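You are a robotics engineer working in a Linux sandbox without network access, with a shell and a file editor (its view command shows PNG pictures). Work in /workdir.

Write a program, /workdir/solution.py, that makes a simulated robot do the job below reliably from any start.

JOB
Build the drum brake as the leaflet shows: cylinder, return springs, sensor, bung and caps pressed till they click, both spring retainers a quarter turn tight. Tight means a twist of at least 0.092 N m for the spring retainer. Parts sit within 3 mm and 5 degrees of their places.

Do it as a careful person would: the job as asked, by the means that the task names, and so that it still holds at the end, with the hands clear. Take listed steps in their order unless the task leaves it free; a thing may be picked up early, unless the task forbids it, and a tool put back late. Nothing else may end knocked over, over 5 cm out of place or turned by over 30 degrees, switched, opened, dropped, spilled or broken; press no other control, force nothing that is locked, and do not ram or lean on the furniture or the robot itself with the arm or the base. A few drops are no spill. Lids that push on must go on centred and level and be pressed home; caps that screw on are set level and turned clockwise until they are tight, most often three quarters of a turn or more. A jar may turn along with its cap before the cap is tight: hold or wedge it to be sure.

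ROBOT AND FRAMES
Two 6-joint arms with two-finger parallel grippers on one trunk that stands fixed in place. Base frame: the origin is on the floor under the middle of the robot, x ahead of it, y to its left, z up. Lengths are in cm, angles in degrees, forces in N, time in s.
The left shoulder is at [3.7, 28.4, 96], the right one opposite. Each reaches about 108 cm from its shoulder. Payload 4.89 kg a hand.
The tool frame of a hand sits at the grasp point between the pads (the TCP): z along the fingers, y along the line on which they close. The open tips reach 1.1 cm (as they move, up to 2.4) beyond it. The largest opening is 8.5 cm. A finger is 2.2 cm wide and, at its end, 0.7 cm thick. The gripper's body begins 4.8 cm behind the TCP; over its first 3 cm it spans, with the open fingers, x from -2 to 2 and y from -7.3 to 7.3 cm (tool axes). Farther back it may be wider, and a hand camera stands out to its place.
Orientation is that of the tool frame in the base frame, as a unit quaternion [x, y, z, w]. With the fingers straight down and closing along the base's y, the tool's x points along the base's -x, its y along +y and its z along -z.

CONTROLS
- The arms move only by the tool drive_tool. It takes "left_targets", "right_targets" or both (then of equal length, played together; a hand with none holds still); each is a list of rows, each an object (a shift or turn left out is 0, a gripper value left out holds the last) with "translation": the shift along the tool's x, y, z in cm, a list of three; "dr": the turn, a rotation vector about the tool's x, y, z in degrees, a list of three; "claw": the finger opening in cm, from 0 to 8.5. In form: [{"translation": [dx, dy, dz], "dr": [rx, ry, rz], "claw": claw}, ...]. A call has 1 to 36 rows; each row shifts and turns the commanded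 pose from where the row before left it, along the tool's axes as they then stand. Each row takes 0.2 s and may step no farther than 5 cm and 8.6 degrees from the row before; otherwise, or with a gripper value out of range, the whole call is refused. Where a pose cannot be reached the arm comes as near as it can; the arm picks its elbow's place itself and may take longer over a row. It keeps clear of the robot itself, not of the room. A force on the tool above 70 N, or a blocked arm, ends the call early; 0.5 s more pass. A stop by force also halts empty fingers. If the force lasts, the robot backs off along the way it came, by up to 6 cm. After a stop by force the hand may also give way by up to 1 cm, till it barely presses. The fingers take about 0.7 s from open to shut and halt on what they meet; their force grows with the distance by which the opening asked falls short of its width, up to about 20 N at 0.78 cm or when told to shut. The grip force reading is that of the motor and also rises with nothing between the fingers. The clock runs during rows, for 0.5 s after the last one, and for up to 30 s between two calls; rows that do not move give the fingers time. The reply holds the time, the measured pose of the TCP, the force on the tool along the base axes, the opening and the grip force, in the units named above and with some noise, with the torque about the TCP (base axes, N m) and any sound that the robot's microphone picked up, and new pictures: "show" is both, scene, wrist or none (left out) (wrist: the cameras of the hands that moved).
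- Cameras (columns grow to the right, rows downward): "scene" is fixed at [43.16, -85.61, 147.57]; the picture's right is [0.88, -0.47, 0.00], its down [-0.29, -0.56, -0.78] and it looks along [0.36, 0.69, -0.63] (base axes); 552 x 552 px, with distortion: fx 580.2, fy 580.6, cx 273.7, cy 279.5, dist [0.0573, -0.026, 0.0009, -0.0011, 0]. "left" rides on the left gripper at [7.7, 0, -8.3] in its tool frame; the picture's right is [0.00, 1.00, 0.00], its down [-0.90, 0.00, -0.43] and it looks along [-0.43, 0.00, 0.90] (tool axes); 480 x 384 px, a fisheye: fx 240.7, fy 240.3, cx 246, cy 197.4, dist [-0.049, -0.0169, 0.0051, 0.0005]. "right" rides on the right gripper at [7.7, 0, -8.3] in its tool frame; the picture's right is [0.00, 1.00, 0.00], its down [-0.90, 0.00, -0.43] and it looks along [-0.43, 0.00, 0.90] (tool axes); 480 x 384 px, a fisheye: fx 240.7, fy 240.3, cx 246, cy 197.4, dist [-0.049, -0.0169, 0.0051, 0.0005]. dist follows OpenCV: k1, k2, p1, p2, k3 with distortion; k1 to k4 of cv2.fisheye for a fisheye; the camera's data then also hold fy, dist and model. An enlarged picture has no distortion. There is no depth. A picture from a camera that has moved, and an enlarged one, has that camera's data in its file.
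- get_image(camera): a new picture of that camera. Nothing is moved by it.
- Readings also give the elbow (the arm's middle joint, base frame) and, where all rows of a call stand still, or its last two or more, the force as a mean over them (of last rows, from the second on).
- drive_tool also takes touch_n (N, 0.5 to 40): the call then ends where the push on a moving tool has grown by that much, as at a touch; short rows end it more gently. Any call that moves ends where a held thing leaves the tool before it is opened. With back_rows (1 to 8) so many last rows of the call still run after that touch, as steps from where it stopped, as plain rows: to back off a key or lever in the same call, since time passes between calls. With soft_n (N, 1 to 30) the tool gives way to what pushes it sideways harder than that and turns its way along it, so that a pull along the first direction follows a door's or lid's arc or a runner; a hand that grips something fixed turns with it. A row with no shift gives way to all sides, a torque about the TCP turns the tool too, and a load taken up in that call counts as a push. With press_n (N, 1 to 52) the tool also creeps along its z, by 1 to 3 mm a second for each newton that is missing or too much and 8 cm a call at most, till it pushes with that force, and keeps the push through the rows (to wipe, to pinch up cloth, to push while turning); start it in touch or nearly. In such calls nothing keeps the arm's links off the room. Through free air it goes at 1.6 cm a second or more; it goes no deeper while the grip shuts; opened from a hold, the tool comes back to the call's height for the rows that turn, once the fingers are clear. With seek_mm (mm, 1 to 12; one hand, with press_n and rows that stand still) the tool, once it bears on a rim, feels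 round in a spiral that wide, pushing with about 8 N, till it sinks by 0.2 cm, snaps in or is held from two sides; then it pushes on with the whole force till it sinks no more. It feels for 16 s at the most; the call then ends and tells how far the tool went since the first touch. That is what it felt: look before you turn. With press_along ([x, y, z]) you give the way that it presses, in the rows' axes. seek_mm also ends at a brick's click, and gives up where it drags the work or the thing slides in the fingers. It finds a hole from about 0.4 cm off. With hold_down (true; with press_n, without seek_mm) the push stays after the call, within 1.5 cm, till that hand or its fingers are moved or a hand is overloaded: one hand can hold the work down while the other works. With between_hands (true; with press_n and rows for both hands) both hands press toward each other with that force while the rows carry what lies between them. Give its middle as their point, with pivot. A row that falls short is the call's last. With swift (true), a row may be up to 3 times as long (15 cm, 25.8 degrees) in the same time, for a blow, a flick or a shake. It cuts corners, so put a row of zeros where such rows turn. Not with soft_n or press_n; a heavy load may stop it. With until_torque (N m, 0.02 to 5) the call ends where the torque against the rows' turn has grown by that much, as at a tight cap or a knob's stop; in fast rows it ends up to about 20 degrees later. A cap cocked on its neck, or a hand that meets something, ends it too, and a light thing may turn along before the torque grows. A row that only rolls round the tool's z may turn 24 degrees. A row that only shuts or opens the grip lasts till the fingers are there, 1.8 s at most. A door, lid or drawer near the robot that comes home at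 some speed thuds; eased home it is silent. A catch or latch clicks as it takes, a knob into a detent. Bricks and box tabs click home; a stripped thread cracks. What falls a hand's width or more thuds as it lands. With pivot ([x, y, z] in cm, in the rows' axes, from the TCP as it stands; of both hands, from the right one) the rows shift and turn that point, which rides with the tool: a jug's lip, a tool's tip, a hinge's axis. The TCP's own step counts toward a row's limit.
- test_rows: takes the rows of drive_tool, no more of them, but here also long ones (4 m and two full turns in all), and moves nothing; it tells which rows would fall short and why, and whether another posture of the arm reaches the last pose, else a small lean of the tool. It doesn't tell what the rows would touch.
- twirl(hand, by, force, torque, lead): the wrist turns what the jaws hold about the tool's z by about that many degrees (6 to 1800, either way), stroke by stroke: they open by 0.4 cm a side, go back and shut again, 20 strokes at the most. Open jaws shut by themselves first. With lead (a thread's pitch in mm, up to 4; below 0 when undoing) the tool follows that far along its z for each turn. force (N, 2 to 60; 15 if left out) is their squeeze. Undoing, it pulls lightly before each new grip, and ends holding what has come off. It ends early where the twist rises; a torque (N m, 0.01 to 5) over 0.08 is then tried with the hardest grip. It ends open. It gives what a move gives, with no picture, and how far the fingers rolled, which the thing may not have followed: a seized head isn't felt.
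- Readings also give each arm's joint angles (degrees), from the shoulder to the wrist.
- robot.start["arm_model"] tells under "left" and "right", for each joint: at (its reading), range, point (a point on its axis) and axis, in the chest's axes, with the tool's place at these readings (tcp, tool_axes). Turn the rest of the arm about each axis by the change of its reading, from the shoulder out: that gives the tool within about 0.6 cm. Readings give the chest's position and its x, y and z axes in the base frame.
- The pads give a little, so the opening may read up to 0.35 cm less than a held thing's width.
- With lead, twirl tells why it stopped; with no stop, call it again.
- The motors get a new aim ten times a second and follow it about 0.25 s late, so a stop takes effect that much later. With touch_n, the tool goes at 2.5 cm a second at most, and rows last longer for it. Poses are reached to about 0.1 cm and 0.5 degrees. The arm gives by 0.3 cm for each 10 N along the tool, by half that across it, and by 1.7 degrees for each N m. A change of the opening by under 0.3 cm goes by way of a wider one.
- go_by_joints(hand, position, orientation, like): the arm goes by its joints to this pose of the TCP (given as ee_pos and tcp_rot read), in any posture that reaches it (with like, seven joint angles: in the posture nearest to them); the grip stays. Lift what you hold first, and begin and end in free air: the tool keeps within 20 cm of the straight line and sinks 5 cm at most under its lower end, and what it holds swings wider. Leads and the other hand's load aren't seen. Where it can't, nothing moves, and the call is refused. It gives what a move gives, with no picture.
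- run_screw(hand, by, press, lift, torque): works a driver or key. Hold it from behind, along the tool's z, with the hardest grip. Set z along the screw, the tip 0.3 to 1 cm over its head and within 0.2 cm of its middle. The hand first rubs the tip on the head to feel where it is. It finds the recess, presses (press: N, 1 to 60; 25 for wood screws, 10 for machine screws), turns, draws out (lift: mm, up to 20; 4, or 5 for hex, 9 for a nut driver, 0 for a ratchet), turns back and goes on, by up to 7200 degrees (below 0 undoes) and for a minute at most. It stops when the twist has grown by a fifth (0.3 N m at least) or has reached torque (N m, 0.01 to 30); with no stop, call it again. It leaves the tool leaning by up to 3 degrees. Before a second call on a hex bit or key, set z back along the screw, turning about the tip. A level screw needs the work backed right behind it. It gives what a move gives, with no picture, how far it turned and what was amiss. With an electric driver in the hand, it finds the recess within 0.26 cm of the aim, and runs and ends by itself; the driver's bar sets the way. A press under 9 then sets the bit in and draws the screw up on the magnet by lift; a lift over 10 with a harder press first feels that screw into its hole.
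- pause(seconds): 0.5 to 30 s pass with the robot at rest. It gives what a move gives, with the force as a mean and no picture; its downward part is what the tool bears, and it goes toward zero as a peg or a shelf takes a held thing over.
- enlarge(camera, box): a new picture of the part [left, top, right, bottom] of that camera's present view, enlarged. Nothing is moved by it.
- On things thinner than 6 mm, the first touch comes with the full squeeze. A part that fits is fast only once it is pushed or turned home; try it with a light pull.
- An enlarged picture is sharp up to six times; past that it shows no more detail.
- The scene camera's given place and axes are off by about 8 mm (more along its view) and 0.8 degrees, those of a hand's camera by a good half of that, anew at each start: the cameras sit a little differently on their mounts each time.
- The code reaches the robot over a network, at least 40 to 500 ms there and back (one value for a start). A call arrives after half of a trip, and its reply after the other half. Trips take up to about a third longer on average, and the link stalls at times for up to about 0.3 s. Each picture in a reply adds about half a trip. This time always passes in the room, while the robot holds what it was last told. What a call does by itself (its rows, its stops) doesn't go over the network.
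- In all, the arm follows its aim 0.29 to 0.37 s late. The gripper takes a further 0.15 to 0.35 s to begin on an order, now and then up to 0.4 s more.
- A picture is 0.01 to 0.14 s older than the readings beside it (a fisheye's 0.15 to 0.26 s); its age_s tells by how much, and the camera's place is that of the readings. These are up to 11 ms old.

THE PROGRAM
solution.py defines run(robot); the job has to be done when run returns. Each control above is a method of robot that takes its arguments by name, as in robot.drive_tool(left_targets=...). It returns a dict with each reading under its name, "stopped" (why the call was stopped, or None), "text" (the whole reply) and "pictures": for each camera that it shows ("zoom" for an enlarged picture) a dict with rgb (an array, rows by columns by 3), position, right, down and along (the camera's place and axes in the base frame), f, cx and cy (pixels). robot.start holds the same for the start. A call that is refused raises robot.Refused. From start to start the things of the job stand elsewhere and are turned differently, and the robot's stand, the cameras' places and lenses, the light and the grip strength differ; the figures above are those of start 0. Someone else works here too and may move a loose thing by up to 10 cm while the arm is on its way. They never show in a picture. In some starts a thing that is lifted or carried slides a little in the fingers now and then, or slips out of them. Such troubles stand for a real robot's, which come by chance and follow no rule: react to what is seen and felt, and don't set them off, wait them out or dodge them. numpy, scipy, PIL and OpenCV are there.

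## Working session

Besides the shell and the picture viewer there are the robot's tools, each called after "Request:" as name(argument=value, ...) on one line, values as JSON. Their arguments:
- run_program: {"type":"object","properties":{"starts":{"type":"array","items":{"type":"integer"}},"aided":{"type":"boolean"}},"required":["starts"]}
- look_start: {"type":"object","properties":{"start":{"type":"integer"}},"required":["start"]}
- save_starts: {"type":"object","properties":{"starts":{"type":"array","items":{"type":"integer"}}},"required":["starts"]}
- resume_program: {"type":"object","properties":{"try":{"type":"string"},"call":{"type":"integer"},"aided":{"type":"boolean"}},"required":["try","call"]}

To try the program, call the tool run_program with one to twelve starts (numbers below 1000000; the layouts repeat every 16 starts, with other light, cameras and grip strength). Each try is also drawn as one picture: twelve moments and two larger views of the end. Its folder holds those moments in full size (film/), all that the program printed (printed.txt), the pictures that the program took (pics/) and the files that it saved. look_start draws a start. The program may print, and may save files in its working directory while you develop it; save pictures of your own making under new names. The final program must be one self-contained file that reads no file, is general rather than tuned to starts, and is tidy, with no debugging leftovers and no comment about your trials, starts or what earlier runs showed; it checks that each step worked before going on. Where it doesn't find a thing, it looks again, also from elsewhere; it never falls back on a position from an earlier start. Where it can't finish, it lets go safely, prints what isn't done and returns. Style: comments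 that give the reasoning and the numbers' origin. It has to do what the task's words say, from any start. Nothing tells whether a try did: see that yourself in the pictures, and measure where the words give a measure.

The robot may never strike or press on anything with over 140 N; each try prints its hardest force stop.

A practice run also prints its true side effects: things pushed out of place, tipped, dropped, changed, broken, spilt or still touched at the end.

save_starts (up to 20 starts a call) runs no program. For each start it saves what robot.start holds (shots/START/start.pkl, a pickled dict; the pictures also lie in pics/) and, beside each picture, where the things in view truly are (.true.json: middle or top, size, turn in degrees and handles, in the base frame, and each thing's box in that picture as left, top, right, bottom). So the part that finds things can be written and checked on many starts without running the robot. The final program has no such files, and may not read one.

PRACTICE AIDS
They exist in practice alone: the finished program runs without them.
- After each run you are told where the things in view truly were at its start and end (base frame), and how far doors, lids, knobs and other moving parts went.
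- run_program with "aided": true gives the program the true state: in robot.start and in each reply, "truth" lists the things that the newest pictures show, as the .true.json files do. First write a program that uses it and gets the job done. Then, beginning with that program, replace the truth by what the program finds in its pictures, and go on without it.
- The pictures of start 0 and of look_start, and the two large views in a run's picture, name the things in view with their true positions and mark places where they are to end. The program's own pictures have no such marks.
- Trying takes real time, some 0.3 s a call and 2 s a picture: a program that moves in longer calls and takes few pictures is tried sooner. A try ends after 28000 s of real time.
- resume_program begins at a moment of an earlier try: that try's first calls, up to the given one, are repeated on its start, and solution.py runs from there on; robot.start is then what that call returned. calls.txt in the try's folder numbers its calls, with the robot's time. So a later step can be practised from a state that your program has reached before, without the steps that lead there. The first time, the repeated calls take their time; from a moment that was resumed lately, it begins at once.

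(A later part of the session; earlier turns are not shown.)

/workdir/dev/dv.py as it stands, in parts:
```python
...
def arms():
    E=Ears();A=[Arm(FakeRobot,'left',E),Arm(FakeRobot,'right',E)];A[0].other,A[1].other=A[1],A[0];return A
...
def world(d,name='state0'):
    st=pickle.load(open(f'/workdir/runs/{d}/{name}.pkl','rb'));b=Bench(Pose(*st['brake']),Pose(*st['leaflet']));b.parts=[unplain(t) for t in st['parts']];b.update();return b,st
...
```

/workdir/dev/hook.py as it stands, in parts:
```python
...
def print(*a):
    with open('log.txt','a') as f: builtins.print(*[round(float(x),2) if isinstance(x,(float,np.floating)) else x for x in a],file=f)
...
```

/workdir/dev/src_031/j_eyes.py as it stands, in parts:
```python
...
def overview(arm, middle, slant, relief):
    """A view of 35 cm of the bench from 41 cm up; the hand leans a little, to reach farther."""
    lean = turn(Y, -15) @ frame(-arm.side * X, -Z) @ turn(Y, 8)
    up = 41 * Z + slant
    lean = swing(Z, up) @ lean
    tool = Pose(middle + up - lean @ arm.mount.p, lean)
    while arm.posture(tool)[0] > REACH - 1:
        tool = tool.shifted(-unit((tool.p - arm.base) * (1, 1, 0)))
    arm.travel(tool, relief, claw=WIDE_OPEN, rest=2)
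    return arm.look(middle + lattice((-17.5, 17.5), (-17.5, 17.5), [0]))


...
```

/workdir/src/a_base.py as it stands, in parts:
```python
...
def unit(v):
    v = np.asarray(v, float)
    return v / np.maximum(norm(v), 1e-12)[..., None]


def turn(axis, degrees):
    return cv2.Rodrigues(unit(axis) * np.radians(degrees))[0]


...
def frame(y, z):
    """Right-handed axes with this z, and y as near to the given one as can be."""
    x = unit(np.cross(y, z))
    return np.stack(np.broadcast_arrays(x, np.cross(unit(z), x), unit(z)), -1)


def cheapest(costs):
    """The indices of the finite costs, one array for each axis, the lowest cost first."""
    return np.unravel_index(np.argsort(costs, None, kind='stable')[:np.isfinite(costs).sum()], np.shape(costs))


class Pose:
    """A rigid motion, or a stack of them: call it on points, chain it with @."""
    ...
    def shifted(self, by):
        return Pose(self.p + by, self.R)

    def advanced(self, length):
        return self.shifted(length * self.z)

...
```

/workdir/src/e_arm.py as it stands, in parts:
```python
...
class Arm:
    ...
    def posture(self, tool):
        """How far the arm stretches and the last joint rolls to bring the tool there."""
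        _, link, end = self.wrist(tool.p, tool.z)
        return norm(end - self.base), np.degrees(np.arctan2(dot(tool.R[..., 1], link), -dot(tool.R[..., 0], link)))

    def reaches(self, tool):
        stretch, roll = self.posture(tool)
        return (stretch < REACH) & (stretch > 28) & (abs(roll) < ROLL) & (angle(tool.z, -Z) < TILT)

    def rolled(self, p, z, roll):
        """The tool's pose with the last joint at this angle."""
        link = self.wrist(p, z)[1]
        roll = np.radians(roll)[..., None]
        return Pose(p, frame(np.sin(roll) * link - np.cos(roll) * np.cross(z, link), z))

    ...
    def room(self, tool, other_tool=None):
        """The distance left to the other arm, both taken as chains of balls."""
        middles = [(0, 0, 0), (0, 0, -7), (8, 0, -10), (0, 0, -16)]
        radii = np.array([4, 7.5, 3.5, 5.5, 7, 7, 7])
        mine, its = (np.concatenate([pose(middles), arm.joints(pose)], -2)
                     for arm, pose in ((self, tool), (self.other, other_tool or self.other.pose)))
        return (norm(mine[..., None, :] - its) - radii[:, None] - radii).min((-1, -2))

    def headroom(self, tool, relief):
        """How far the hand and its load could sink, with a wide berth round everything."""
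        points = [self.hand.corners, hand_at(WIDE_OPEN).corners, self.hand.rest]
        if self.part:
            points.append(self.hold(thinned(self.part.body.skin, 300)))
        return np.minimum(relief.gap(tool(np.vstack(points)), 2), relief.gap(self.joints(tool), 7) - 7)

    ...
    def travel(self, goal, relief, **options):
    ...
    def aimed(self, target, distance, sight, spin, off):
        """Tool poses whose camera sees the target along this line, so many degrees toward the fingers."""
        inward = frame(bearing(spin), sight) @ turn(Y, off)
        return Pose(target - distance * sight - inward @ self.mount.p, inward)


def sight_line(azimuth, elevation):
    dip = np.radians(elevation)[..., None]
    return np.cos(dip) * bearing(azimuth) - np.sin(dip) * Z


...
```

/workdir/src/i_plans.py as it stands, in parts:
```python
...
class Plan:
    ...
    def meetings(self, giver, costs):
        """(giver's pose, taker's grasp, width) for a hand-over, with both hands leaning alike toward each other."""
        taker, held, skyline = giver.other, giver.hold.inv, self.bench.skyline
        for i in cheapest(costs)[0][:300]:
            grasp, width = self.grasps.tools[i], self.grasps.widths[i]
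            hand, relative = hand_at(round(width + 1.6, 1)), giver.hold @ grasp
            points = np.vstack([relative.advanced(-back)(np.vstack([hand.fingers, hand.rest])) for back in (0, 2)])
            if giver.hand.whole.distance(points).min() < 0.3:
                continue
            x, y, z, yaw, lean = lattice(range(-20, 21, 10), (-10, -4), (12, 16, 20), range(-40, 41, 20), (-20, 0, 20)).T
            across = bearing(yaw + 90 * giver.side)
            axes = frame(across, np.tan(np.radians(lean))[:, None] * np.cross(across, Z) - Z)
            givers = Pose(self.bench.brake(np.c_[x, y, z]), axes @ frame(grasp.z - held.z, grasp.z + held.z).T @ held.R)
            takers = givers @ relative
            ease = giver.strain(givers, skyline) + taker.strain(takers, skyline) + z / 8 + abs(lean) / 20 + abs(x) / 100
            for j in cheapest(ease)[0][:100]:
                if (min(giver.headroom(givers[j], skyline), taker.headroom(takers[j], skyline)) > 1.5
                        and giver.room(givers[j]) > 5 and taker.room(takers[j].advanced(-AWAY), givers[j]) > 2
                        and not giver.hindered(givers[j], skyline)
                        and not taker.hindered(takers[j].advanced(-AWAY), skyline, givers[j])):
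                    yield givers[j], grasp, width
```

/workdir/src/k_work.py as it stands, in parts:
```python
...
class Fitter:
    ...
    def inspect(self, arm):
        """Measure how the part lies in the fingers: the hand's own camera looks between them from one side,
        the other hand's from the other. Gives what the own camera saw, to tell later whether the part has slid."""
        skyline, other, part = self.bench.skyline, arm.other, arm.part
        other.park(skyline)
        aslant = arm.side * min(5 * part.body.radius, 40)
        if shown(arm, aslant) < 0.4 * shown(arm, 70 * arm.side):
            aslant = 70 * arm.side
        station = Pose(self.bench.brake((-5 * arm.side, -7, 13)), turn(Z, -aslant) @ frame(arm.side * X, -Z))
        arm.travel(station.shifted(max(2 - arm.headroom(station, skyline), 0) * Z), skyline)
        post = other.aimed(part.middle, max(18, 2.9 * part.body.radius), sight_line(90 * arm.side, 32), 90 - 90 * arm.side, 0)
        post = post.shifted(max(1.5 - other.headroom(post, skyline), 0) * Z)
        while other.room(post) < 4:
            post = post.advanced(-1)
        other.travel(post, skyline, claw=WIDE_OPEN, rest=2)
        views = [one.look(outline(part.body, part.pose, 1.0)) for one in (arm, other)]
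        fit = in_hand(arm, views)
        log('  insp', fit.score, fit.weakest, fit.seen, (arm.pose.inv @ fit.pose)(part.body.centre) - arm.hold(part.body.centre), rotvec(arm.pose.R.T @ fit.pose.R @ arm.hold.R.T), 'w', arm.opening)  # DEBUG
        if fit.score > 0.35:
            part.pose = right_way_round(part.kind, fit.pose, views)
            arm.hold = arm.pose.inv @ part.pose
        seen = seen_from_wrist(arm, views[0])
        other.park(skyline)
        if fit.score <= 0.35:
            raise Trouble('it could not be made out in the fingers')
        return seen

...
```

View /workdir/runs/038_start63/film.png

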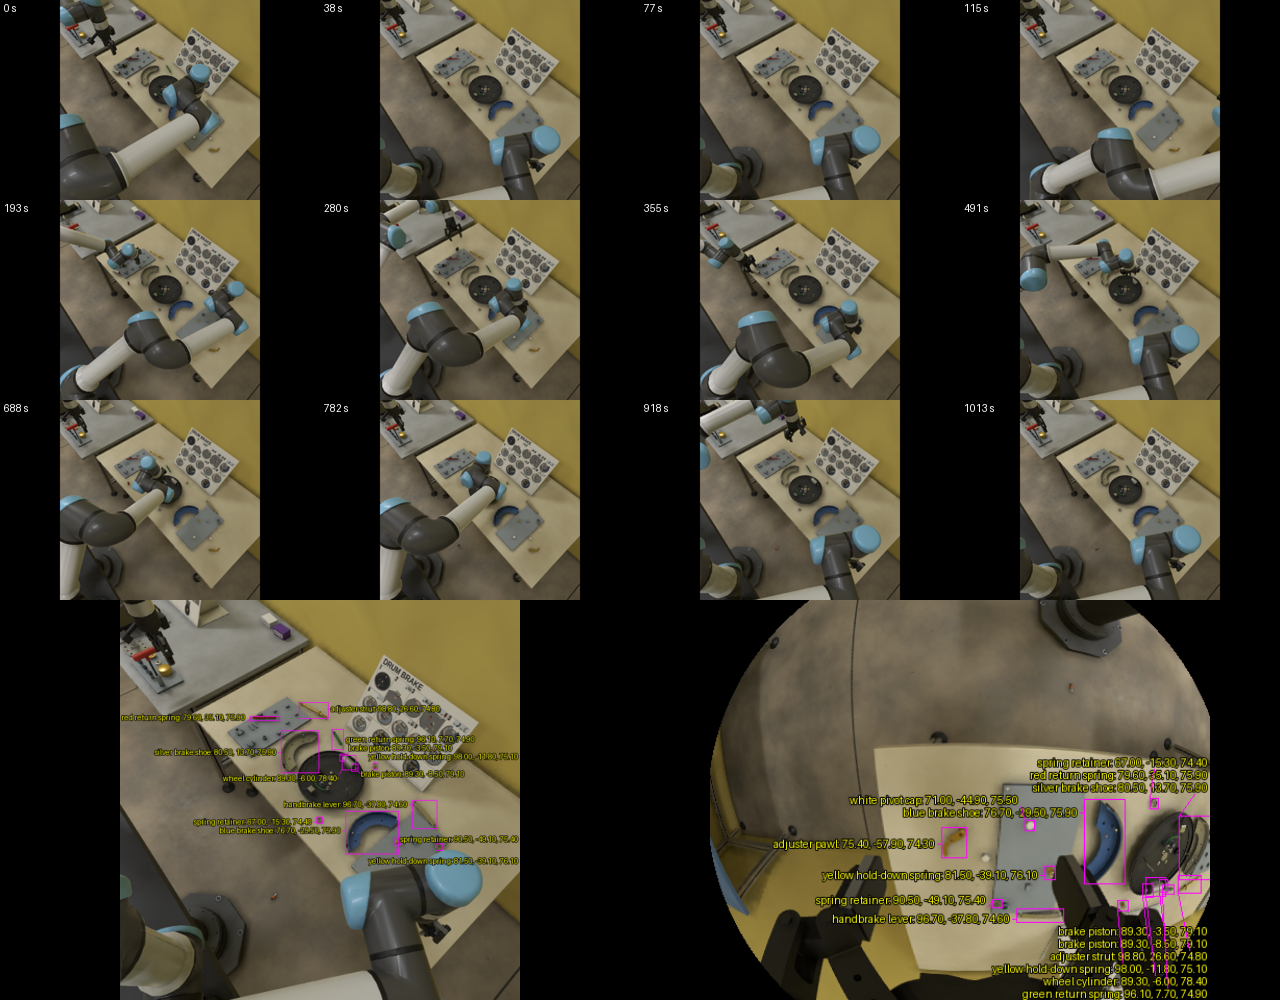

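```bash
cd /workdir; for s in 55 60; do echo "--- $s"; awk '/== pivot cap/{n++} n>=('$s'==60?1:2)' runs/038_start$s/log.txt | grep -v -E "follow|slid|step" | sed 's/  */ /g' | cut -c1-130; done; for s in 57 58 59 61 62; do echo "--- $s"; grep -E "enter|back|tilts|^ +(4.5|6|1) " runs/038_start$s/log.txt | sed 's/  */ /g' | cut -c1-330; done
```

```text
--- 55
== pivot cap 704 1841.8 pic 199
 pre right [ 0.21 -0.14 -0.97] 3.49 0.0 0.86 1.0 0.05 0.01
 insp 0.65 0.59 0.91 [-0.14 0.08 0.05] [ 0.3 -2.65 0.37] w 1.48
 enter [0.02 0.06 0.08] [0.1 1.2 0.8] False
 4.5 [ 0. -0.1 0.09] [0.5 3. 0. ] False
 6 [-0.03 -0.09 -0.05] [-0.3 3.4 5.3] False
 1 [-0.03 -0.09 -0.05] [0.6 3.2 0.6] False
 back [-0.01 0.16 -0.04] [-0.3 -1.6 0.5] False
 4.5 [-0.01 -0.12 -0.01] [ 1.1 6.3 -0.1] False
 6 [-0.03 -0.12 -0.06] [2.1 5.1 5.5] False
 1 [-0.01 -0.11 -0.06] [0.7 3.5 1.6] False
 ## 735 1903.7 snap None 8.56 1.48
 back [ 0.01 0.03 -0.04] [-0.9 1.5 2.4] True
 down [ 0.01 0.03 -0.04] [-0.9 1.5 2.4] CLICK
 ## 736 1905.3 pop None 8.56 3.49
 ## 741 1922.7 snap None 0.04 3.49
 top pivot cap 8 [ 0.04 -0.01 -0.06] True
 ## 742 1924.3 pop None 0.04 3.49
!! TROUBLE 742 1924.3 pic 203 [] [array([85.19, 7.42, 86.46]), array([ 58. , -55.88, 104.03])] truly [[85.2, 7.4, 81.1]]
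pivot cap: it did not click
 pre left [ 0.06 0.07 -1. ] 3.46 0.0 0.87 1.0 0.04 0.01
 insp 0.74 0.73 0.89 [-0.07 -0.06 -0.11] [ 2.9 -0.32 -0.05] w 1.49
 enter [-0.03 0.02 0.12] [0.5 1.1 0.5] False
 4.5 [-0.01 -0.13 0.12] [-0.3 4.9 1.2] False
 6 [-0.02 -0.14 0.02] [-2.6 4.2 5.6] False
 1 [-0.01 -0.14 0.03] [-1.2 4.8 3. ] False
 ## 772 1983.3 snap None 1.49 8.53
 back [-0.01 -0.08 0.02] [-0.2 2.4 -0.3] True
 down [-0.01 -0.08 0.02] [-0.2 2.4 -0.3] CLICK
 ## 773 1984.9 pop None 3.48 8.53
 ## 777 1993.6 snap None 0.02 8.53
 top pivot cap 8 [-0.05 0.05 0.02] True
 pawl 0.61 [ 4.67 2.77 -0.26]
!! TROUBLE 782 2001.5 pic 211 [] [array([84.21, 5.15, 90.35]), array([ 57.85, -56. , 103.82])] truly [[85.3, 7.5, 81.1]]
pivot cap: the pawl under it is not flat
 pre left [ 0.01 0. -1. ] 3.44 0.0 0.83 1.0 0.08 0.01
 ## 793 2020.5 pop None 1.49 8.53
 insp 0.65 0.59 0.9 [-0.09 0.03 -0.03] [ 2.18 -1.46 -0.09] w 1.49
 enter [0.03 0.03 0.13] [ 0.1 1.3 -0.2] False
 4.5 [ 0.03 -0.13 0.15] [-0.3 2.3 -0.9] False
 ## 807 2052.1 snap None 1.49 8.53
 6 [ 0.01 -0.11 0.02] [-0.3 4.8 7.8] True
 1 [ 0.02 -0.11 0.02] [-1.7 4.2 1.9] True
 back [ 0.02 -0.1 0.01] [-1.7 4.1 0.2] True
 down [ 0.02 -0.1 0.01] [-1.7 4.1 0.2] CLICK
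 pawl 0.63 [ 2.73 3.82 -0.51]
!! TROUBLE 815 2065.9 pic 219 [] [array([84.22, 5.19, 90.36]), array([ 57.89, -56. , 104.03])] truly [[85.3, 7.4, 81.1]]
pivot cap: the pawl under it is not flat
 pre left [-0. -0.01 -1. ] 3.43 0.0 0.83 1.0 0.09 0.01
 ## 826 2084.0 pop None 1.49 8.53
 insp 0.71 0.69 0.89 [-0.05 -0. -0.05] [ 2.17 0.96 -0.1 ] w 1.49
 enter [ 0.02 -0. 0.12] [-0.5 0.5 0.6] False
 4.5 [ 0.01 -0.15 0.15] [-0.7 2.9 0.5] False
 6 [ 0.03 -0.16 0.02] [-0.9 4. 5.1] False
 ## 838 2115.7 snap None 1.49 8.53
 1 [ 0.03 -0.12 0.02] [-1.2 3.5 2. ] True
 back [ 0.04 -0.05 0.01] [-0.3 6.1 -0.1] True
 down [ 0.04 -0.05 0.01] [-0.3 6.1 -0.1] CLICK
 ## 840 2118.6 pop None 3.47 8.53
 ## 844 2127.7 snap None 0.03 8.53
 top pivot cap 8 [-0.02 -0.02 -0.06] True
 pawl 0.64 [-0.18 0.39 -0.96]
 check 0.78 [-0.02 -0.03 -0.05] [ 0.28 0.08 -0. ]
The brake is built.
 tilts [('e piston', 76), ('e piston', 1), ('ber bung', 1)]
== END 855 2146.7 cpu 148.66 MB 281
--- 60
== pivot cap 691 1728.2 pic 199
 pre right [-0. -0. -1.] 3.44 0.0 0.87 1.0 0.01 0.0
 insp 0.71 0.58 0.72 [0. 0. 0.01] [0.3 0.71 0.03] w 1.45
 down [0.05 0.03 0.13] [ 1.1 -0.2 -0.3] 
 p6 [ 0.07 0.05 -0.01] [-0.8 -0.6 6.6] 
 ## 710 1776.2 snap None 8.53 1.45
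 p12 [ 0.08 0.06 -0.01] [-1.5 -0.5 10.8] CLICK
 ## 711 1778.2 pop None 8.53 3.45
 ## 715 1787.3 snap None 8.53 0.0
 top pivot cap 8 [ 0.08 0.05 -0.05] True
 check 0.77 [-0.03 0.06 0.03] [0.59 0.24 0. ]
== pivot cap 720 1796.6 pic 205
 pre right [ 0.2 -0.17 -0.97] 2.83 0.0 0.88 1.0 0.06 0.0
 insp 0.72 0.67 0.94 [-0.08 -0.05 0.01] [-1.32 -0.21 -0.17] w 1.46
 enter [ 0.02 -0.01 0.09] [-1. 0.7 -0.1] False
 4.5 [-0. -0.09 0.11] [-0.8 4.6 -0.3] False
 ## 739 1849.8 snap None 8.53 1.46
 6 [-0.01 -0.02 -0.02] [-1.2 6.5 6.7] True
 1 [-0. -0.02 -0.02] [-0.9 5.7 0.1] True
 back [ 0.01 -0.02 -0.02] [-3. 5.9 1.5] True
 down [ 0.01 -0.02 -0.02] [-3. 5.9 1.5] CLICK
 pawl 0.65 [1.12 0.59 0.27]
 check 0.85 [0.07 0.01 0. ] [0.73 0.59 0. ]
The brake is built.
 tilts [('e piston', 5), ('e piston', 15), ('ter pawl', 1)]
== END 753 1876.8 cpu 136.82 MB 282
--- 57
 enter [ 0.06 -0.02 0.11] [-0.5 0. 0.2] False
 4.5 [ 0. -0.11 0.12] [0.1 5.1 0.3] False
 6 [-0.02 -0.06 -0.03] [3. 6.3 5.3] True
 1 [ 0.01 -0.06 -0.03] [1.5 5.6 2.4] True
 back [ 0.02 -0.06 -0.03] [ 2.2 5.9 -0.4] True
 tilts [('e piston', 158), ('e piston', 146), ('ter pawl', 1)]
--- 58
 enter [ 0.01 0. -0.05] [-0.4 -0.1 0.7] True
 tilts [('e piston', 4), ('e piston', 17), ('er strut', 180), ('ter pawl', 1)]
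--- 59
 enter [-0.04 0.02 0.08] [0.4 0.2 1.5] False
 4.5 [-0.05 -0.08 0.1 ] [0.4 3.6 0.7] False
 6 [-0.07 -0.04 -0.03] [1.2 5.3 7.1] True
 1 [-0.05 -0.05 -0.02] [0.7 6.9 0.4] True
 back [-0.02 -0.05 -0.02] [-0.6 5.5 0.4] True
 tilts [('e piston', 49), ('e piston', 2), ('ter pawl', 1)]
--- 61
 enter [ 0.06 -0.03 0.06] [-0.6 1.1 2.1] False
 4.5 [-0.01 -0.1 0.07] [-1.1 3.1 3.1] False
 6 [-0. -0.06 -0.02] [-0.2 5.9 5.9] True
 1 [-0. -0.06 -0.02] [0.8 5.8 0.7] True
 back [-0.03 -0.05 -0.02] [1.5 4.2 0.3] True
 tilts [('e piston', 4), ('e piston', 41), ('n spring', 180), ('ter pawl', 1)]
--- 62
 enter [ 0.11 -0.1 0.12] [-1.2 0.9 -0.6] False
 4.5 [ 0.06 -0.16 0.13] [-0.4 4.1 0.1] False
 6 [ 0.04 -0.09 -0.02] [-1.3 5. 8.1] True
 1 [ 0.04 -0.09 -0.01] [0.9 5.4 0. ] True
 back [ 0.04 -0.1 -0.02] [ 1. 5.9 -0.6] True
 tilts [('e piston', 51), ('e piston', 11), ('ter pawl', 1)]
```

```bash
cd /workdir; grep -n "BRAKE_TOP" src/c_shapes.py; grep -n "def arms" -A12 dev/dv.py; ./dv <<'E'
A=arms()
import glob
bench,st=world('038_start55','state704')
for hx in (80.5,85.5):
  for hy in (4,-11):
    brake=Pose((hx,hy,77),turn(Z,-90))
    for arm in A:
      out=[]
      for ahead in (0,-2,-4,-7):
        for aslant in (5,70):
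          station=Pose(brake((-4*arm.side,ahead,11)),turn(Z,-aslant*arm.side)@frame(arm.side*X,-Z))
          post=arm.other.aimed(station.p-2.5*Z,18,sight_line(90*arm.side,38),90-90*arm.side,10)
          if aslant==5: out.append((ahead,round(float(arm.posture(station)[0]),1),round(float(arm.other.posture(post)[0]),1),round(float(arm.other.room(post,station)),1)))
      print(hx,hy,arm.name,out)
E
```

```text
118:BRAKE_TOP = Body([rod(5.4 * Z, 5.45 * Z, PLATE_RADIUS)])
109:def arms():
110-    E=Ears();A=[Arm(FakeRobot,'left',E),Arm(FakeRobot,'right',E)];A[0].other,A[1].other=A[1],A[0];return A
111-def lw(f):
112-    p=pickle.load(open(f,'rb'));v=View(p,Pose(*p['eye']));v.cast=p.get('cast');v.tool=Pose(*p['tool']);v.screens=[(hand_at(round(w,1)).body,Pose(a,b)) for w,a,b in p['hands']];v.name=os.path.basename(f)[:-4];return v
113-def unplain(t):
114-    p=Part(KINDS[t[0]],Pose(t[1],t[2]),t[3]);p.seated=t[4];return p
115-def world(d,name='state0'):
116-    st=pickle.load(open(f'/workdir/runs/{d}/{name}.pkl','rb'));b=Bench(Pose(*st['brake']),Pose(*st['leaflet']));b.parts=[unplain(t) for t in st['parts']];b.update();return b,st
117-def sweep(d,st,b):
118-    vs=(lws(d+'/*sweep*') or lws(d+'/*overview*'))[:12]
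119-    for v in vs: v.cast=st['casts'][v.name.endswith('right')]
120-    return vs,[b.brake([-y*sd,x,BENCH+1.3]) for sd in(1,-1) for x,y in ((-9,13),(19,13),(19,32),(19,51),(-9,51),(-9,32))]
121-def rss():
80.5 4 left [(0, 72.6, 65.6, 2.4), (-2, 70.8, 63.6, 2.4), (-4, 69.0, 61.6, 2.4), (-7, 66.4, 58.7, 2.4)]
80.5 4 right [(0, 76.2, 64.0, 2.3), (-2, 74.5, 62.0, 2.3), (-4, 72.8, 60.0, 2.3), (-7, 70.3, 57.0, 2.3)]
80.5 -11 left [(0, 79.8, 63.8, 2.4), (-2, 78.2, 61.8, 2.4), (-4, 76.5, 59.8, 2.4), (-7, 74.1, 56.8, 2.4)]
80.5 -11 right [(0, 70.0, 67.9, 2.3), (-2, 68.1, 66.0, 2.3), (-4, 66.3, 64.1, 2.3), (-7, 63.6, 61.3, 2.3)]
85.5 4 left [(0, 77.1, 70.5, 2.4), (-2, 75.3, 68.5, 2.4), (-4, 73.5, 66.6, 2.4), (-7, 70.8, 63.6, 2.4)]
85.5 4 right [(0, 80.6, 69.1, 2.3), (-2, 78.8, 67.1, 2.3), (-4, 77.1, 65.0, 2.3), (-7, 74.5, 62.0, 2.3)]
85.5 -11 left [(0, 84.0, 68.8, 2.4), (-2, 82.3, 66.8, 2.4), (-4, 80.6, 64.8, 2.4), (-7, 78.2, 61.8, 2.4)]
85.5 -11 right [(0, 74.7, 72.7, 2.3), (-2, 72.8, 70.8, 2.3), (-4, 70.9, 68.9, 2.3), (-7, 68.1, 66.0, 2.3)]
```

```bash
cd /workdir; cp -r src dev/src_038; ./dv <<'E'
sub('k_',"""        station = Pose(self.bench.brake((-5 * arm.side, -7, 13)), turn(Z, -aslant) @ frame(arm.side * X, -Z))
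        arm.travel(station.shifted(max(2 - arm.headroom(station, skyline), 0) * Z), skyline)
""","""        # low over the middle of the plate, whose rim keeps in what slips out there
        station = Pose(self.bench.brake((-4 * arm.side, 0, 10)), turn(Z, -aslant) @ frame(arm.side * X, -Z))
        arm.travel(arm.within_reach(station.shifted(max(2 - arm.headroom(station, skyline), 0) * Z)), skyline)
""")
sub('j_',"""    tool = Pose(middle + up - lean @ arm.mount.p, lean)
    while arm.posture(tool)[0] > REACH - 1:
        tool = tool.shifted(-unit((tool.p - arm.base) * (1, 1, 0)))
    arm.travel(tool, relief, claw=WIDE_OPEN, rest=2)
""","""    arm.travel(arm.within_reach(Pose(middle + up - lean @ arm.mount.p, lean)), relief, claw=WIDE_OPEN, rest=2)
""")
sub('e_',"""    def rolled(self, p, z, roll):""","""    def within_reach(self, tool):
        \"\"\"The pose, drawn back toward the shoulder if the arm would have to stretch.\"\"\"
        while self.posture(tool)[0] > REACH - 1:
            tool = tool.shifted(-unit((tool.p - self.base) * (1, 1, 0)))
        return tool

    def rolled(self, p, z, roll):""")
sub('i_',"""            for j in cheapest(ease)[0][:100]:""","""            for j in cheapest(np.where(taker.reaches(takers.advanced(-AWAY)), ease, np.inf))[0][:100]:""")
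A=arms()
goal=Pose([81.31,-24.05,94.25],np.array([[-0.25,0.77,-0.59],[0.29,0.64,0.71],[0.92,0.01,-0.39]]))
print(A[1].posture(goal),A[1].posture(goal.advanced(12)))
now=Pose([77.83,-24.75,94.17],Rotation.from_quat([0.351,0.756,0.238,-0.498]).as_matrix());print(A[1].posture(now))
E
```

```text
(85.2200207528466, 18.98230296922588) (77.50184275512669, 22.53242314534876)
(81.68562823111036, 18.433380010482374)
```

```bash
cd /workdir; cat src/a_base.py src/b_solids.py; sed -n '76,$p' src/c_shapes.py
```

```text
"""Builds the drum brake of the leaflet with two arms and their hand cameras.

Lengths are in cm, angles in degrees, forces in N. Shapes and seats were measured in enlarged
pictures of the parts; where anything lies is found anew at every start, by fitting these
shapes to the edges in the pictures.
"""
import contextlib
import functools
import itertools
import operator
import re

import cv2
import numpy as np
from scipy import ndimage
from scipy.optimize import least_squares, linprog
from scipy.spatial.distance import cdist
from scipy.spatial.transform import Rotation

X, Y, Z = np.eye(3)


class Trouble(Exception):
    """A step did not work out; the message says what was seen or felt."""


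class Missing(Exception):
    """A part is nowhere to be seen, from wherever one looks."""


def first(choices, otherwise):
    for choice in choices:
        return choice
    raise Trouble(otherwise)


# ---------------------------------------------------------------------------- geometry

def norm(v):
    return np.linalg.norm(v, axis=-1)


def dot(a, b):
    return (a * b).sum(-1)


def unit(v):
    v = np.asarray(v, float)
    return v / np.maximum(norm(v), 1e-12)[..., None]


def turn(axis, degrees):
    return cv2.Rodrigues(unit(axis) * np.radians(degrees))[0]


def rotvec(R):
    return Rotation.from_matrix(R).as_rotvec(degrees=True)


def from_rotvec(v):
    return turn(v, norm(v))


def angle(a, b):
    return np.degrees(np.arccos(np.clip(dot(unit(a), unit(b)), -1, 1)))


def heading(v):
    return np.degrees(np.arctan2(v[..., 1], v[..., 0]))


def bearing(degrees):
    """Level unit vectors with these headings."""
    a = np.radians(degrees)
    return np.stack([np.cos(a), np.sin(a), np.zeros_like(a)], -1)


def swing(a, b):
    """The least rotation that takes direction a to direction b."""
    axis = np.cross(a, b)
    if norm(axis) < 1e-9:
        axis = np.cross(a, X if abs(unit(a)[0]) < 0.9 else Y)
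    return turn(axis, angle(a, b))


def frame(y, z):
    """Right-handed axes with this z, and y as near to the given one as can be."""
    x = unit(np.cross(y, z))
    return np.stack(np.broadcast_arrays(x, np.cross(unit(z), x), unit(z)), -1)


def cheapest(costs):
    """The indices of the finite costs, one array for each axis, the lowest cost first."""
    return np.unravel_index(np.argsort(costs, None, kind='stable')[:np.isfinite(costs).sum()], np.shape(costs))


class Pose:
    """A rigid motion, or a stack of them: call it on points, chain it with @."""

    def __init__(self, p=(0, 0, 0), R=np.eye(3)):
        self.p, self.R = np.array(p, float), np.array(R, float)

    def __call__(self, points):
        points = np.asarray(points)
        return points @ self.R.swapaxes(-1, -2) + (self.p[..., None, :] if points.ndim > 1 else self.p)

    def __matmul__(self, other):
        return Pose(self(other.p), self.R @ other.R)

    def __getitem__(self, index):
        return Pose(self.p[index], self.R[index])

    def batches(self):
        """A long stack, a few poses at a time, to spare the memory."""
        return (self[i:i + 100] for i in range(0, len(self.p), 100))

    @property
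    def z(self):
        return self.R[..., 2]

    @property
    def inv(self):
        back = self.R.swapaxes(-1, -2)
        return Pose(-dot(back, self.p[..., None, :]), back)

    def shifted(self, by):
        return Pose(self.p + by, self.R)

    def advanced(self, length):
        return self.shifted(length * self.z)

    def turned(self, R, about):
        return Pose(R @ (self.p - about) + about, R @ self.R)

    def toward(self, other, share):
        return Pose(self.p + share * (other.p - self.p),
                    self.R @ from_rotvec(share * rotvec(self.R.T @ other.R)))

    def gap(self, other):
        """Distance and angle to another pose."""
        return norm(other.p - self.p), norm(rotvec(self.R.T @ other.R))


def stacked(poses):
    """One flat stack out of poses, or of stacks of them."""
    return Pose(np.vstack([pose.p for pose in poses]), np.vstack([pose.R.reshape(-1, 3, 3) for pose in poses]))


# ---------------------------------------------------------------------------- solids

FAR = 1.2    # distances to a solid are known up to here; no clearance that is asked for is larger
CELL = 0.02  # raster of the distance maps


def stations(a, b, step):
    """Evenly spread points on the line from a to b, about a step apart."""
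    n = max(1, round(norm(b - a) / step))
    return a + (np.arange(n)[:, None] + 0.5) / n * (b - a)


def edge_rows(points, tangent, normal_a, normal_b):
    """Edge samples as rows of place, direction and the normals of the two faces that meet."""
    return np.stack(np.broadcast_arrays(points, tangent, normal_a, normal_b), -2).reshape(-1, 4, 3)


class Outline:
    """Signed distance to closed loops in a plane; a loop inside another is a hole."""

    def __init__(self, loops):
        self.low = np.vstack(loops).min(0) - FAR
        size = np.ceil((np.vstack(loops).max(0) + FAR - self.low) / CELL).astype(int) + 2
        mask = np.zeros(size[::-1], np.uint8)
        cv2.fillPoly(mask, [np.round((loop - self.low) / CELL).astype(np.int32) for loop in loops], 1)
        inside, outside = (cv2.distanceTransform(m, cv2.DIST_L2, 5) for m in (mask, 1 - mask))
        # hundredths of a cm fit a byte
        self.map = np.clip((outside - inside + mask) * CELL * 100, -120, 120).astype(np.int8)

    def __call__(self, u, v):
        rows, columns = self.map.shape
        i = np.clip((v - self.low[1]) / CELL + 0.5, 0, rows - 1).astype(int)
        j = np.clip((u - self.low[0]) / CELL + 0.5, 0, columns - 1).astype(int)
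        return self.map[i, j] / 100


class Turned:
    """A solid of revolution; its profile of (radius, height) runs out, up and back in."""

    def __init__(self, profile, at=(0, 0, 0), axis=Z):
        self.profile = np.array(profile, float)
        self.pose = Pose(at, swing(Z, axis))
        r, z = self.profile.T
        self.low, self.high = np.array([-r.max(), -r.max(), z.min()]), np.array([r.max(), r.max(), z.max()])

    def outline(self):
        r, z = self.profile.T
        return Outline([np.c_[np.where(r > 0, r, -FAR), z]])  # the axis is no surface

    def distance(self, p):
        return self.outline(np.hypot(p[:, 0], p[:, 1]), p[:, 2])

    def edges(self, step):
        corners, following = self.profile, np.roll(self.profile, -1, 0)
        runs = unit(following - corners)
        normals = np.c_[runs[:, 1], -runs[:, 0]]

        def spun(rz, degrees):
            return rz[..., :1] * bearing(degrees) + rz[..., 1:] * Z

        for i, (a, b) in enumerate(zip(corners, following)):
            if a[0] > 0:
                around = np.linspace(0, 360, max(6, round(2 * np.pi * a[0] / step)), endpoint=False)
                yield edge_rows(spun(a, around), bearing(around + 90),
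                                spun(normals[i - 1], around), spun(normals[i], around))
            if max(a[0], b[0]) > 0 and abs(runs[i, 1]) > 0.05:
                half = min(15.0, 4 / np.sqrt(max(a[0], b[0])))  # facets within 0.03 mm of round
                around = np.arange(0, 360, 2 * half)
                yield edge_rows(spun(stations(a, b, step)[:, None], around), spun(runs[i], around),
                                spun(normals[i], around - half), spun(normals[i], around + half))


class Slab:
    """A flat solid: an anticlockwise outline with round holes (x, y, radius), between two heights."""

    def __init__(self, loop, bottom, top, holes=(), pose=Pose()):
        self.loops = [np.array(loop, float)] + [arc((x, y), r, 360, 0)[:-1] for x, y, r in holes]
        self.pose = pose
        self.low, self.high = np.r_[self.loops[0].min(0), bottom], np.r_[self.loops[0].max(0), top]

    def outline(self):
        return Outline(self.loops)

    def distance(self, p):
        across = self.outline(p[:, 0], p[:, 1])
        along = np.maximum(self.low[2] - p[:, 2], p[:, 2] - self.high[2])
        return np.where((across > 0) & (along > 0), np.hypot(across, along), np.maximum(across, along))

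    def edges(self, step):
        bottom, top = self.low[2] * Z, self.high[2] * Z
        for loop in self.loops:
            corners = np.c_[loop, np.zeros(len(loop))]
            following = np.roll(corners, -1, 0)
            runs = unit(following - corners)
            normals = np.cross(runs, Z)
            for i, (a, b) in enumerate(zip(corners, following)):
                yield edge_rows(stations(a, b, step) + bottom, runs[i], normals[i], -Z)
                yield edge_rows(stations(a, b, step) + top, runs[i], normals[i], Z)
                yield edge_rows(stations(a + bottom, a + top, step), Z, normals[i - 1], normals[i])


class Box(Slab):
    """A block given by its three spans."""

    def __init__(self, xs, ys, zs, pose=Pose()):
        (x0, x1), (y0, y1) = sorted(xs), sorted(ys)
        super().__init__([(x0, y0), (x1, y0), (x1, y1), (x0, y1)], *sorted(zs), pose=pose)

    def distance(self, p):
        out = np.maximum(self.low - p, p - self.high)
        return norm(np.maximum(out, 0)) + np.minimum(out.max(1), 0)


def arc(centre, radius, first, last):
    step = min(22.0, 10 / np.sqrt(radius))
    degrees = np.linspace(first, last, int(abs(last - first) / step) + 2)
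    return centre + radius * bearing(degrees)[:, :2]


def strip(path, half):
    """Outline of a bar with round ends along a path."""
    def one_side(points):
        runs = unit(np.diff(points, axis=0))
        right = np.c_[runs[:, 1], -runs[:, 0]]
        bends = [p + half * (a + b) / (1 + a @ b) for p, a, b in zip(points[1:], right, right[1:])]
        return bends + list(arc(points[-1], half, heading(right[-1]), heading(right[-1]) + 180))

    path = np.array(path, float)
    return one_side(path) + one_side(path[::-1])


def rod(a, b, radius):
    length = norm(np.subtract(b, a))
    return Turned([(0, 0), (radius, 0), (radius, length), (0, length)], a, np.subtract(b, a))


def peg(x, y, bottom, top, radius):
    """An upright pin with a blunt point."""
    return Turned([(0, bottom), (radius, bottom), (radius, top - 0.25), (0.4 * radius, top), (0, top)], (x, y, 0))


def ring(x, y, bottom, top, inner, outer):
    return Turned([(inner, bottom), (outer, bottom), (outer, top), (inner, top)], (x, y, 0))


def band(inner, outer, first, last):
    """Outline of a piece of a ring."""
    return np.vstack([arc((0, 0), outer, first, last), arc((0, 0), inner, last, first)])


def lattice(*axes):
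    return np.stack(np.meshgrid(*axes, indexing='ij'), -1).reshape(-1, len(axes))


def surface(solids, step):
    """Points all over the faces of these solids, at most a step apart."""
    found = []
    for solid in solids:
        xs, ys, zs = (np.linspace(a, b, int((b - a) / step) + 2) for a, b in zip(solid.low, solid.high))
        for z in zs:
            layer = lattice(xs, ys, [z])
            depth = -solid.distance(layer)
            found.append(solid.pose(layer[(depth > -0.03) & (depth < 0.09)]).astype(np.float32))
    return np.vstack(found)


class Body:
    """A rigid union of solids."""

    def __init__(self, solids, step=0.1):
        self.solids, self.step = solids, step
        corners = np.array([s.pose(list(itertools.product(*zip(s.low, s.high)))) for s in solids])
        self.lows, self.highs = corners.min(1), corners.max(1)
        self.low, self.high = self.lows.min(0), self.highs.max(0)
        self.centre = (self.low + self.high) / 2

    def distance(self, points, reach=FAR):
        """Signed distance of points, cut off at reach."""
        flat = points.reshape(-1, 3)
        result = np.full(len(flat), reach)
        if len(flat):
            columns = np.ascontiguousarray(flat.T)
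            close = ((self.lows - reach < columns.max(1)) & (self.highs + reach > columns.min(1))).all(1)
            for i in np.flatnonzero(close):
                near = np.flatnonzero(((columns > self.lows[i, :, None] - reach)
                                       & (columns < self.highs[i, :, None] + reach)).all(0))
                solid = self.solids[i]
                local = (flat[near] - solid.pose.p) @ solid.pose.R
                result[near] = np.minimum(result[near], solid.distance(local))
        return result.reshape(points.shape[:-1])

    def edges(self):
        rows = []
        for solid in self.solids:
            local = np.vstack(list(solid.edges(self.step))) @ solid.pose.R.T
            local[:, 0] += solid.pose.p
            rows.append(local)
        rows = np.vstack(rows)
        return rows[self.distance(rows[:, 0], 0.0) > -0.03].astype(np.float32)

    def skin(self):
        """Points all over the edges and the round faces, about 2 mm apart."""
        points = self.edges[:, 0].astype(float)
        return points[np.unique(np.round(points / max(0.2, self.step)), axis=0, return_index=True)[1]]

    def shell(self):
        return surface(self.solids, 0.1)

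    def core(self):
        """Points spread evenly through the inside."""
        points = np.random.default_rng(0).uniform(self.low, self.high, (40000, 3))
        return points[self.distance(points, 0.0) < -0.03][:4000]

    def radius(self):
        return norm(self.skin - self.centre).max()

    def hides(self, points, eye, length):
        """Which points this body covers, as seen from eye; the steps are finer than any sheet is thick."""
        steps = np.r_[0.06, 0.14, np.arange(0.25, length, 0.17)]
        rays = points[:, None] + steps[:, None] * unit(eye - points)[:, None]
        return self.distance(rays, 0.0).min(1) < -0.01

    def visible_edges(self, eye, most):
        """Places, directions and weights of the edges seen from eye; creases show less than outlines."""
        place, direction, a, b = self.edges.transpose(1, 0, 2)
        sight = eye - place
        front_a, front_b = (np.einsum('ij,ij->i', n, sight) > 0 for n in (a, b))
        bend = 1 - np.einsum('ij,ij->i', a, b)
        weight = np.where(front_a != front_b, 1.0, front_a * (bend > 0.2) * np.clip(bend, 0.3, 0.7))
        keep = thinned(np.flatnonzero(weight), 2 * most)
        lifted = place[keep] + 0.03 * unit(a[keep] + b[keep])
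        keep = thinned(keep[~self.hides(lifted, eye, min(2 * self.radius, 7))], most)
        return place[keep].astype(float), direction[keep].astype(float), weight[keep]

    @functools.lru_cache(maxsize=None)
    def sketch(self, way):
        """Places and directions of a fixed number of edge points, as seen from far off this way."""
        place, direction, weight = self.visible_edges(self.centre + 40 * unit(way), 250)
        total = np.cumsum(weight * norm(np.cross(direction, unit(way))))
        pick = np.searchsorted(total, (np.arange(60) + 0.5) / 60 * total[-1])
        return np.array([place[pick], direction[pick]])


def thinned(items, most):
    """At most so many of the items; golden-ratio steps keep clear of any period in their order."""
    return items[(np.arange(len(items)) * 0.618034) % 1 * len(items) < most]

def spring_body(coil, hook):
    solids = [rod((-coil, 0, 0), (coil, 0, 0), 0.51)]
    for s in (1, -1):
        solids += [rod((s * (coil + 0.45), 0, 0), (s * (hook - 0.1), 0, 0), 0.1),
                   rod((s * hook, 0, -0.1), (s * hook, 0, -1.37), 0.1)]
    return Body(solids)


def strut_body():
    eye = [(5.4, 0.69), (5.4, -0.69), *arc((STRUT_PIN[0], 0), 0.69, -90, 90)]
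    return Body([*STRUT_ROD.solids, *STAR_WHEEL.solids,
                 *[Slab(sided(eye, s), -0.15, 0.15, [(s * STRUT_PIN[0], 0, 0.34)]) for s in (1, -1)]])


def lever_body():
    ends = CABLE_POST, PIVOT_PIN
    return Body([Slab(strip([CABLE_POST, (6.83, 1.1), PIVOT_PIN], 0.71), 0.87, 1.22, [(*at, 0.38) for at in ends]),
                 *[ring(*at, 0, 0.87, 0.38, 0.8) for at in ends]])


def pawl_body():
    pivot, second = mirrored(PIVOT_PIN, -1), mirrored(STRUT_PIN, -1)
    return Body([Slab(strip([second, pivot], 0.75), 0.88, 1.16, [(*second, 0.32), (*pivot, 0.345)]),
                 Slab(strip([(-6.62, 2.56), (-5.32, 1.46), (-3.55, 1.5)], 0.415), 0.88, 1.16),
                 ring(*pivot, 0, 0.88, 0.345, 0.8)])


PISTON_PROFILE = [(0, -1.9), (0.81, -1.9), (0.95, -1.76), (0.95, -1.5), (0.96, -1.5), (0.96, -1.2), (0.95, -1.2),
                  (0.95, 0.11), (1.3, 0.11), (1.3, 0.52), (1.2, 0.62), (1.3, 0.72), (1.3, 1.15), (1.095, 1.31),
                  (0.655, 1.31), (0.655, 1.75), (0.5, 1.9), (0, 1.9)]
BUNG_PROFILE = [(0, 0), (0.53, 0), (0.65, 0.12), (0.65, 0.69), (1, 0.69), (1, 0.94), (0.78, 1.1), (0.65, 1.1),
                (0.65, 2.2), (0.55, 2.3), (0, 2.3)]
SENSOR_PROFILE = [(0, 0), (0.335, 0), (0.445, 0.11), (0.445, 1.42), (0.79, 1.42), (0.79, 3.05), (0.67, 3.17),
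                  (0.59, 3.17), (0.59, 4), (0.41, 4), (0.41, 3.17), (0, 3.17)]
HOLD_DOWN_PROFILE = [(0.26, 0), (0.73, 0), (0.73, 0.15), (0.69, 0.15), (0.69, 2.05), (0.73, 2.05), (0.73, 2.2),
                     (0.26, 2.2)]
RETAINER_PROFILE = [(0.25, 0), (0.976, 0), (0.976, 0.9), (0.79, 0.9), (0.69, 0.53), (0.25, 0.53)]
CAP_PROFILE = [(0.3, 0), (0.745, 0), (0.745, 0.91), (0.635, 1), (0, 1), (0, 0.7), (0.3, 0.7)]

PLATE, TRAYS = plate_body(), trays_body()
STRUT_ROD, STAR_WHEEL = Body([rod((-5.4, 0, 0), (5.4, 0, 0), 0.49)]), Body([rod((-3.8, 0, 0), (-3.4, 0, 0), 0.97)])
BRAKE_TOP = Body([rod(5.4 * Z, 5.45 * Z, PLATE_RADIUS)])
# The leaflet's stand, from the middle of its lower edge: a tent 42 cm wide whose face leans back by
# 30 degrees. The body is a centimetre larger, as its printed frame may be taken for its edge.
LEAFLET_HALF, LEAFLET_SLOPE = 21, turn(X, 60)
LEAFLET = Body([Box((-22, 22), (-1, 31), (0.9, 1), Pose(R=LEAFLET_SLOPE)), Box((-22, 22), (14, 21), (27, 27.1))], step=0.5)


# ---------------------------------------------------------------------------- the hand

PAD_HALF = 1.1
CAMERA_CORNERS = (10, -1.5, -8.3), (10, 1.5, -8.3)


def tip_reach(opening):
    """How far the tips stand out beyond the TCP: the fingers swing on links of 5.7 cm."""
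    return 2.4 - 5.715 + np.sqrt(5.715 ** 2 - (opening / 2 - 0.6) ** 2)


class Hand:
    """The gripper at some opening, in the tool's frame."""

    def __init__(self, opening):
        tip, half = tip_reach(opening), opening / 2

        def pair(wide, outer, first, last, inner=0.0):
            return [Box((-wide, wide), (s * (half + inner), s * (half + outer)), (tip - last, tip - first)) for s in (1, -1)]

        fingers = pair(PAD_HALF, 0.7, 0, 3.8) + pair(0.72, 1.2, 0.62, 1, 0.7) + pair(0.72, 1.33, 1, 3.9, 0.7)
        rest = pair(1.5, 2.9, 3.9, 6.5) + [
            Box((-2, 2), (-half - 4, half + 4), (-5.5, tip - 6.3)), Box((-2, 2), (-7.3, 7.3), (-9.5, -5.5)),
            Box((-5.5, 4), (-4, 4), (-14, -8.3)), Box((4, 10), (-1.5, 1.5), (-11.5, -8.3))]
        self.whole = Body(fingers + rest)
        self.body = Body(fingers + rest[:-2])  # what may stand in a camera's way
        self.fingers, self.rest = surface(fingers, 0.38), surface(rest, 1.2)
        self.corners = surface(fingers, 9)


@functools.lru_cache(maxsize=None)
def hand_at(opening):
    return Hand(opening)
```

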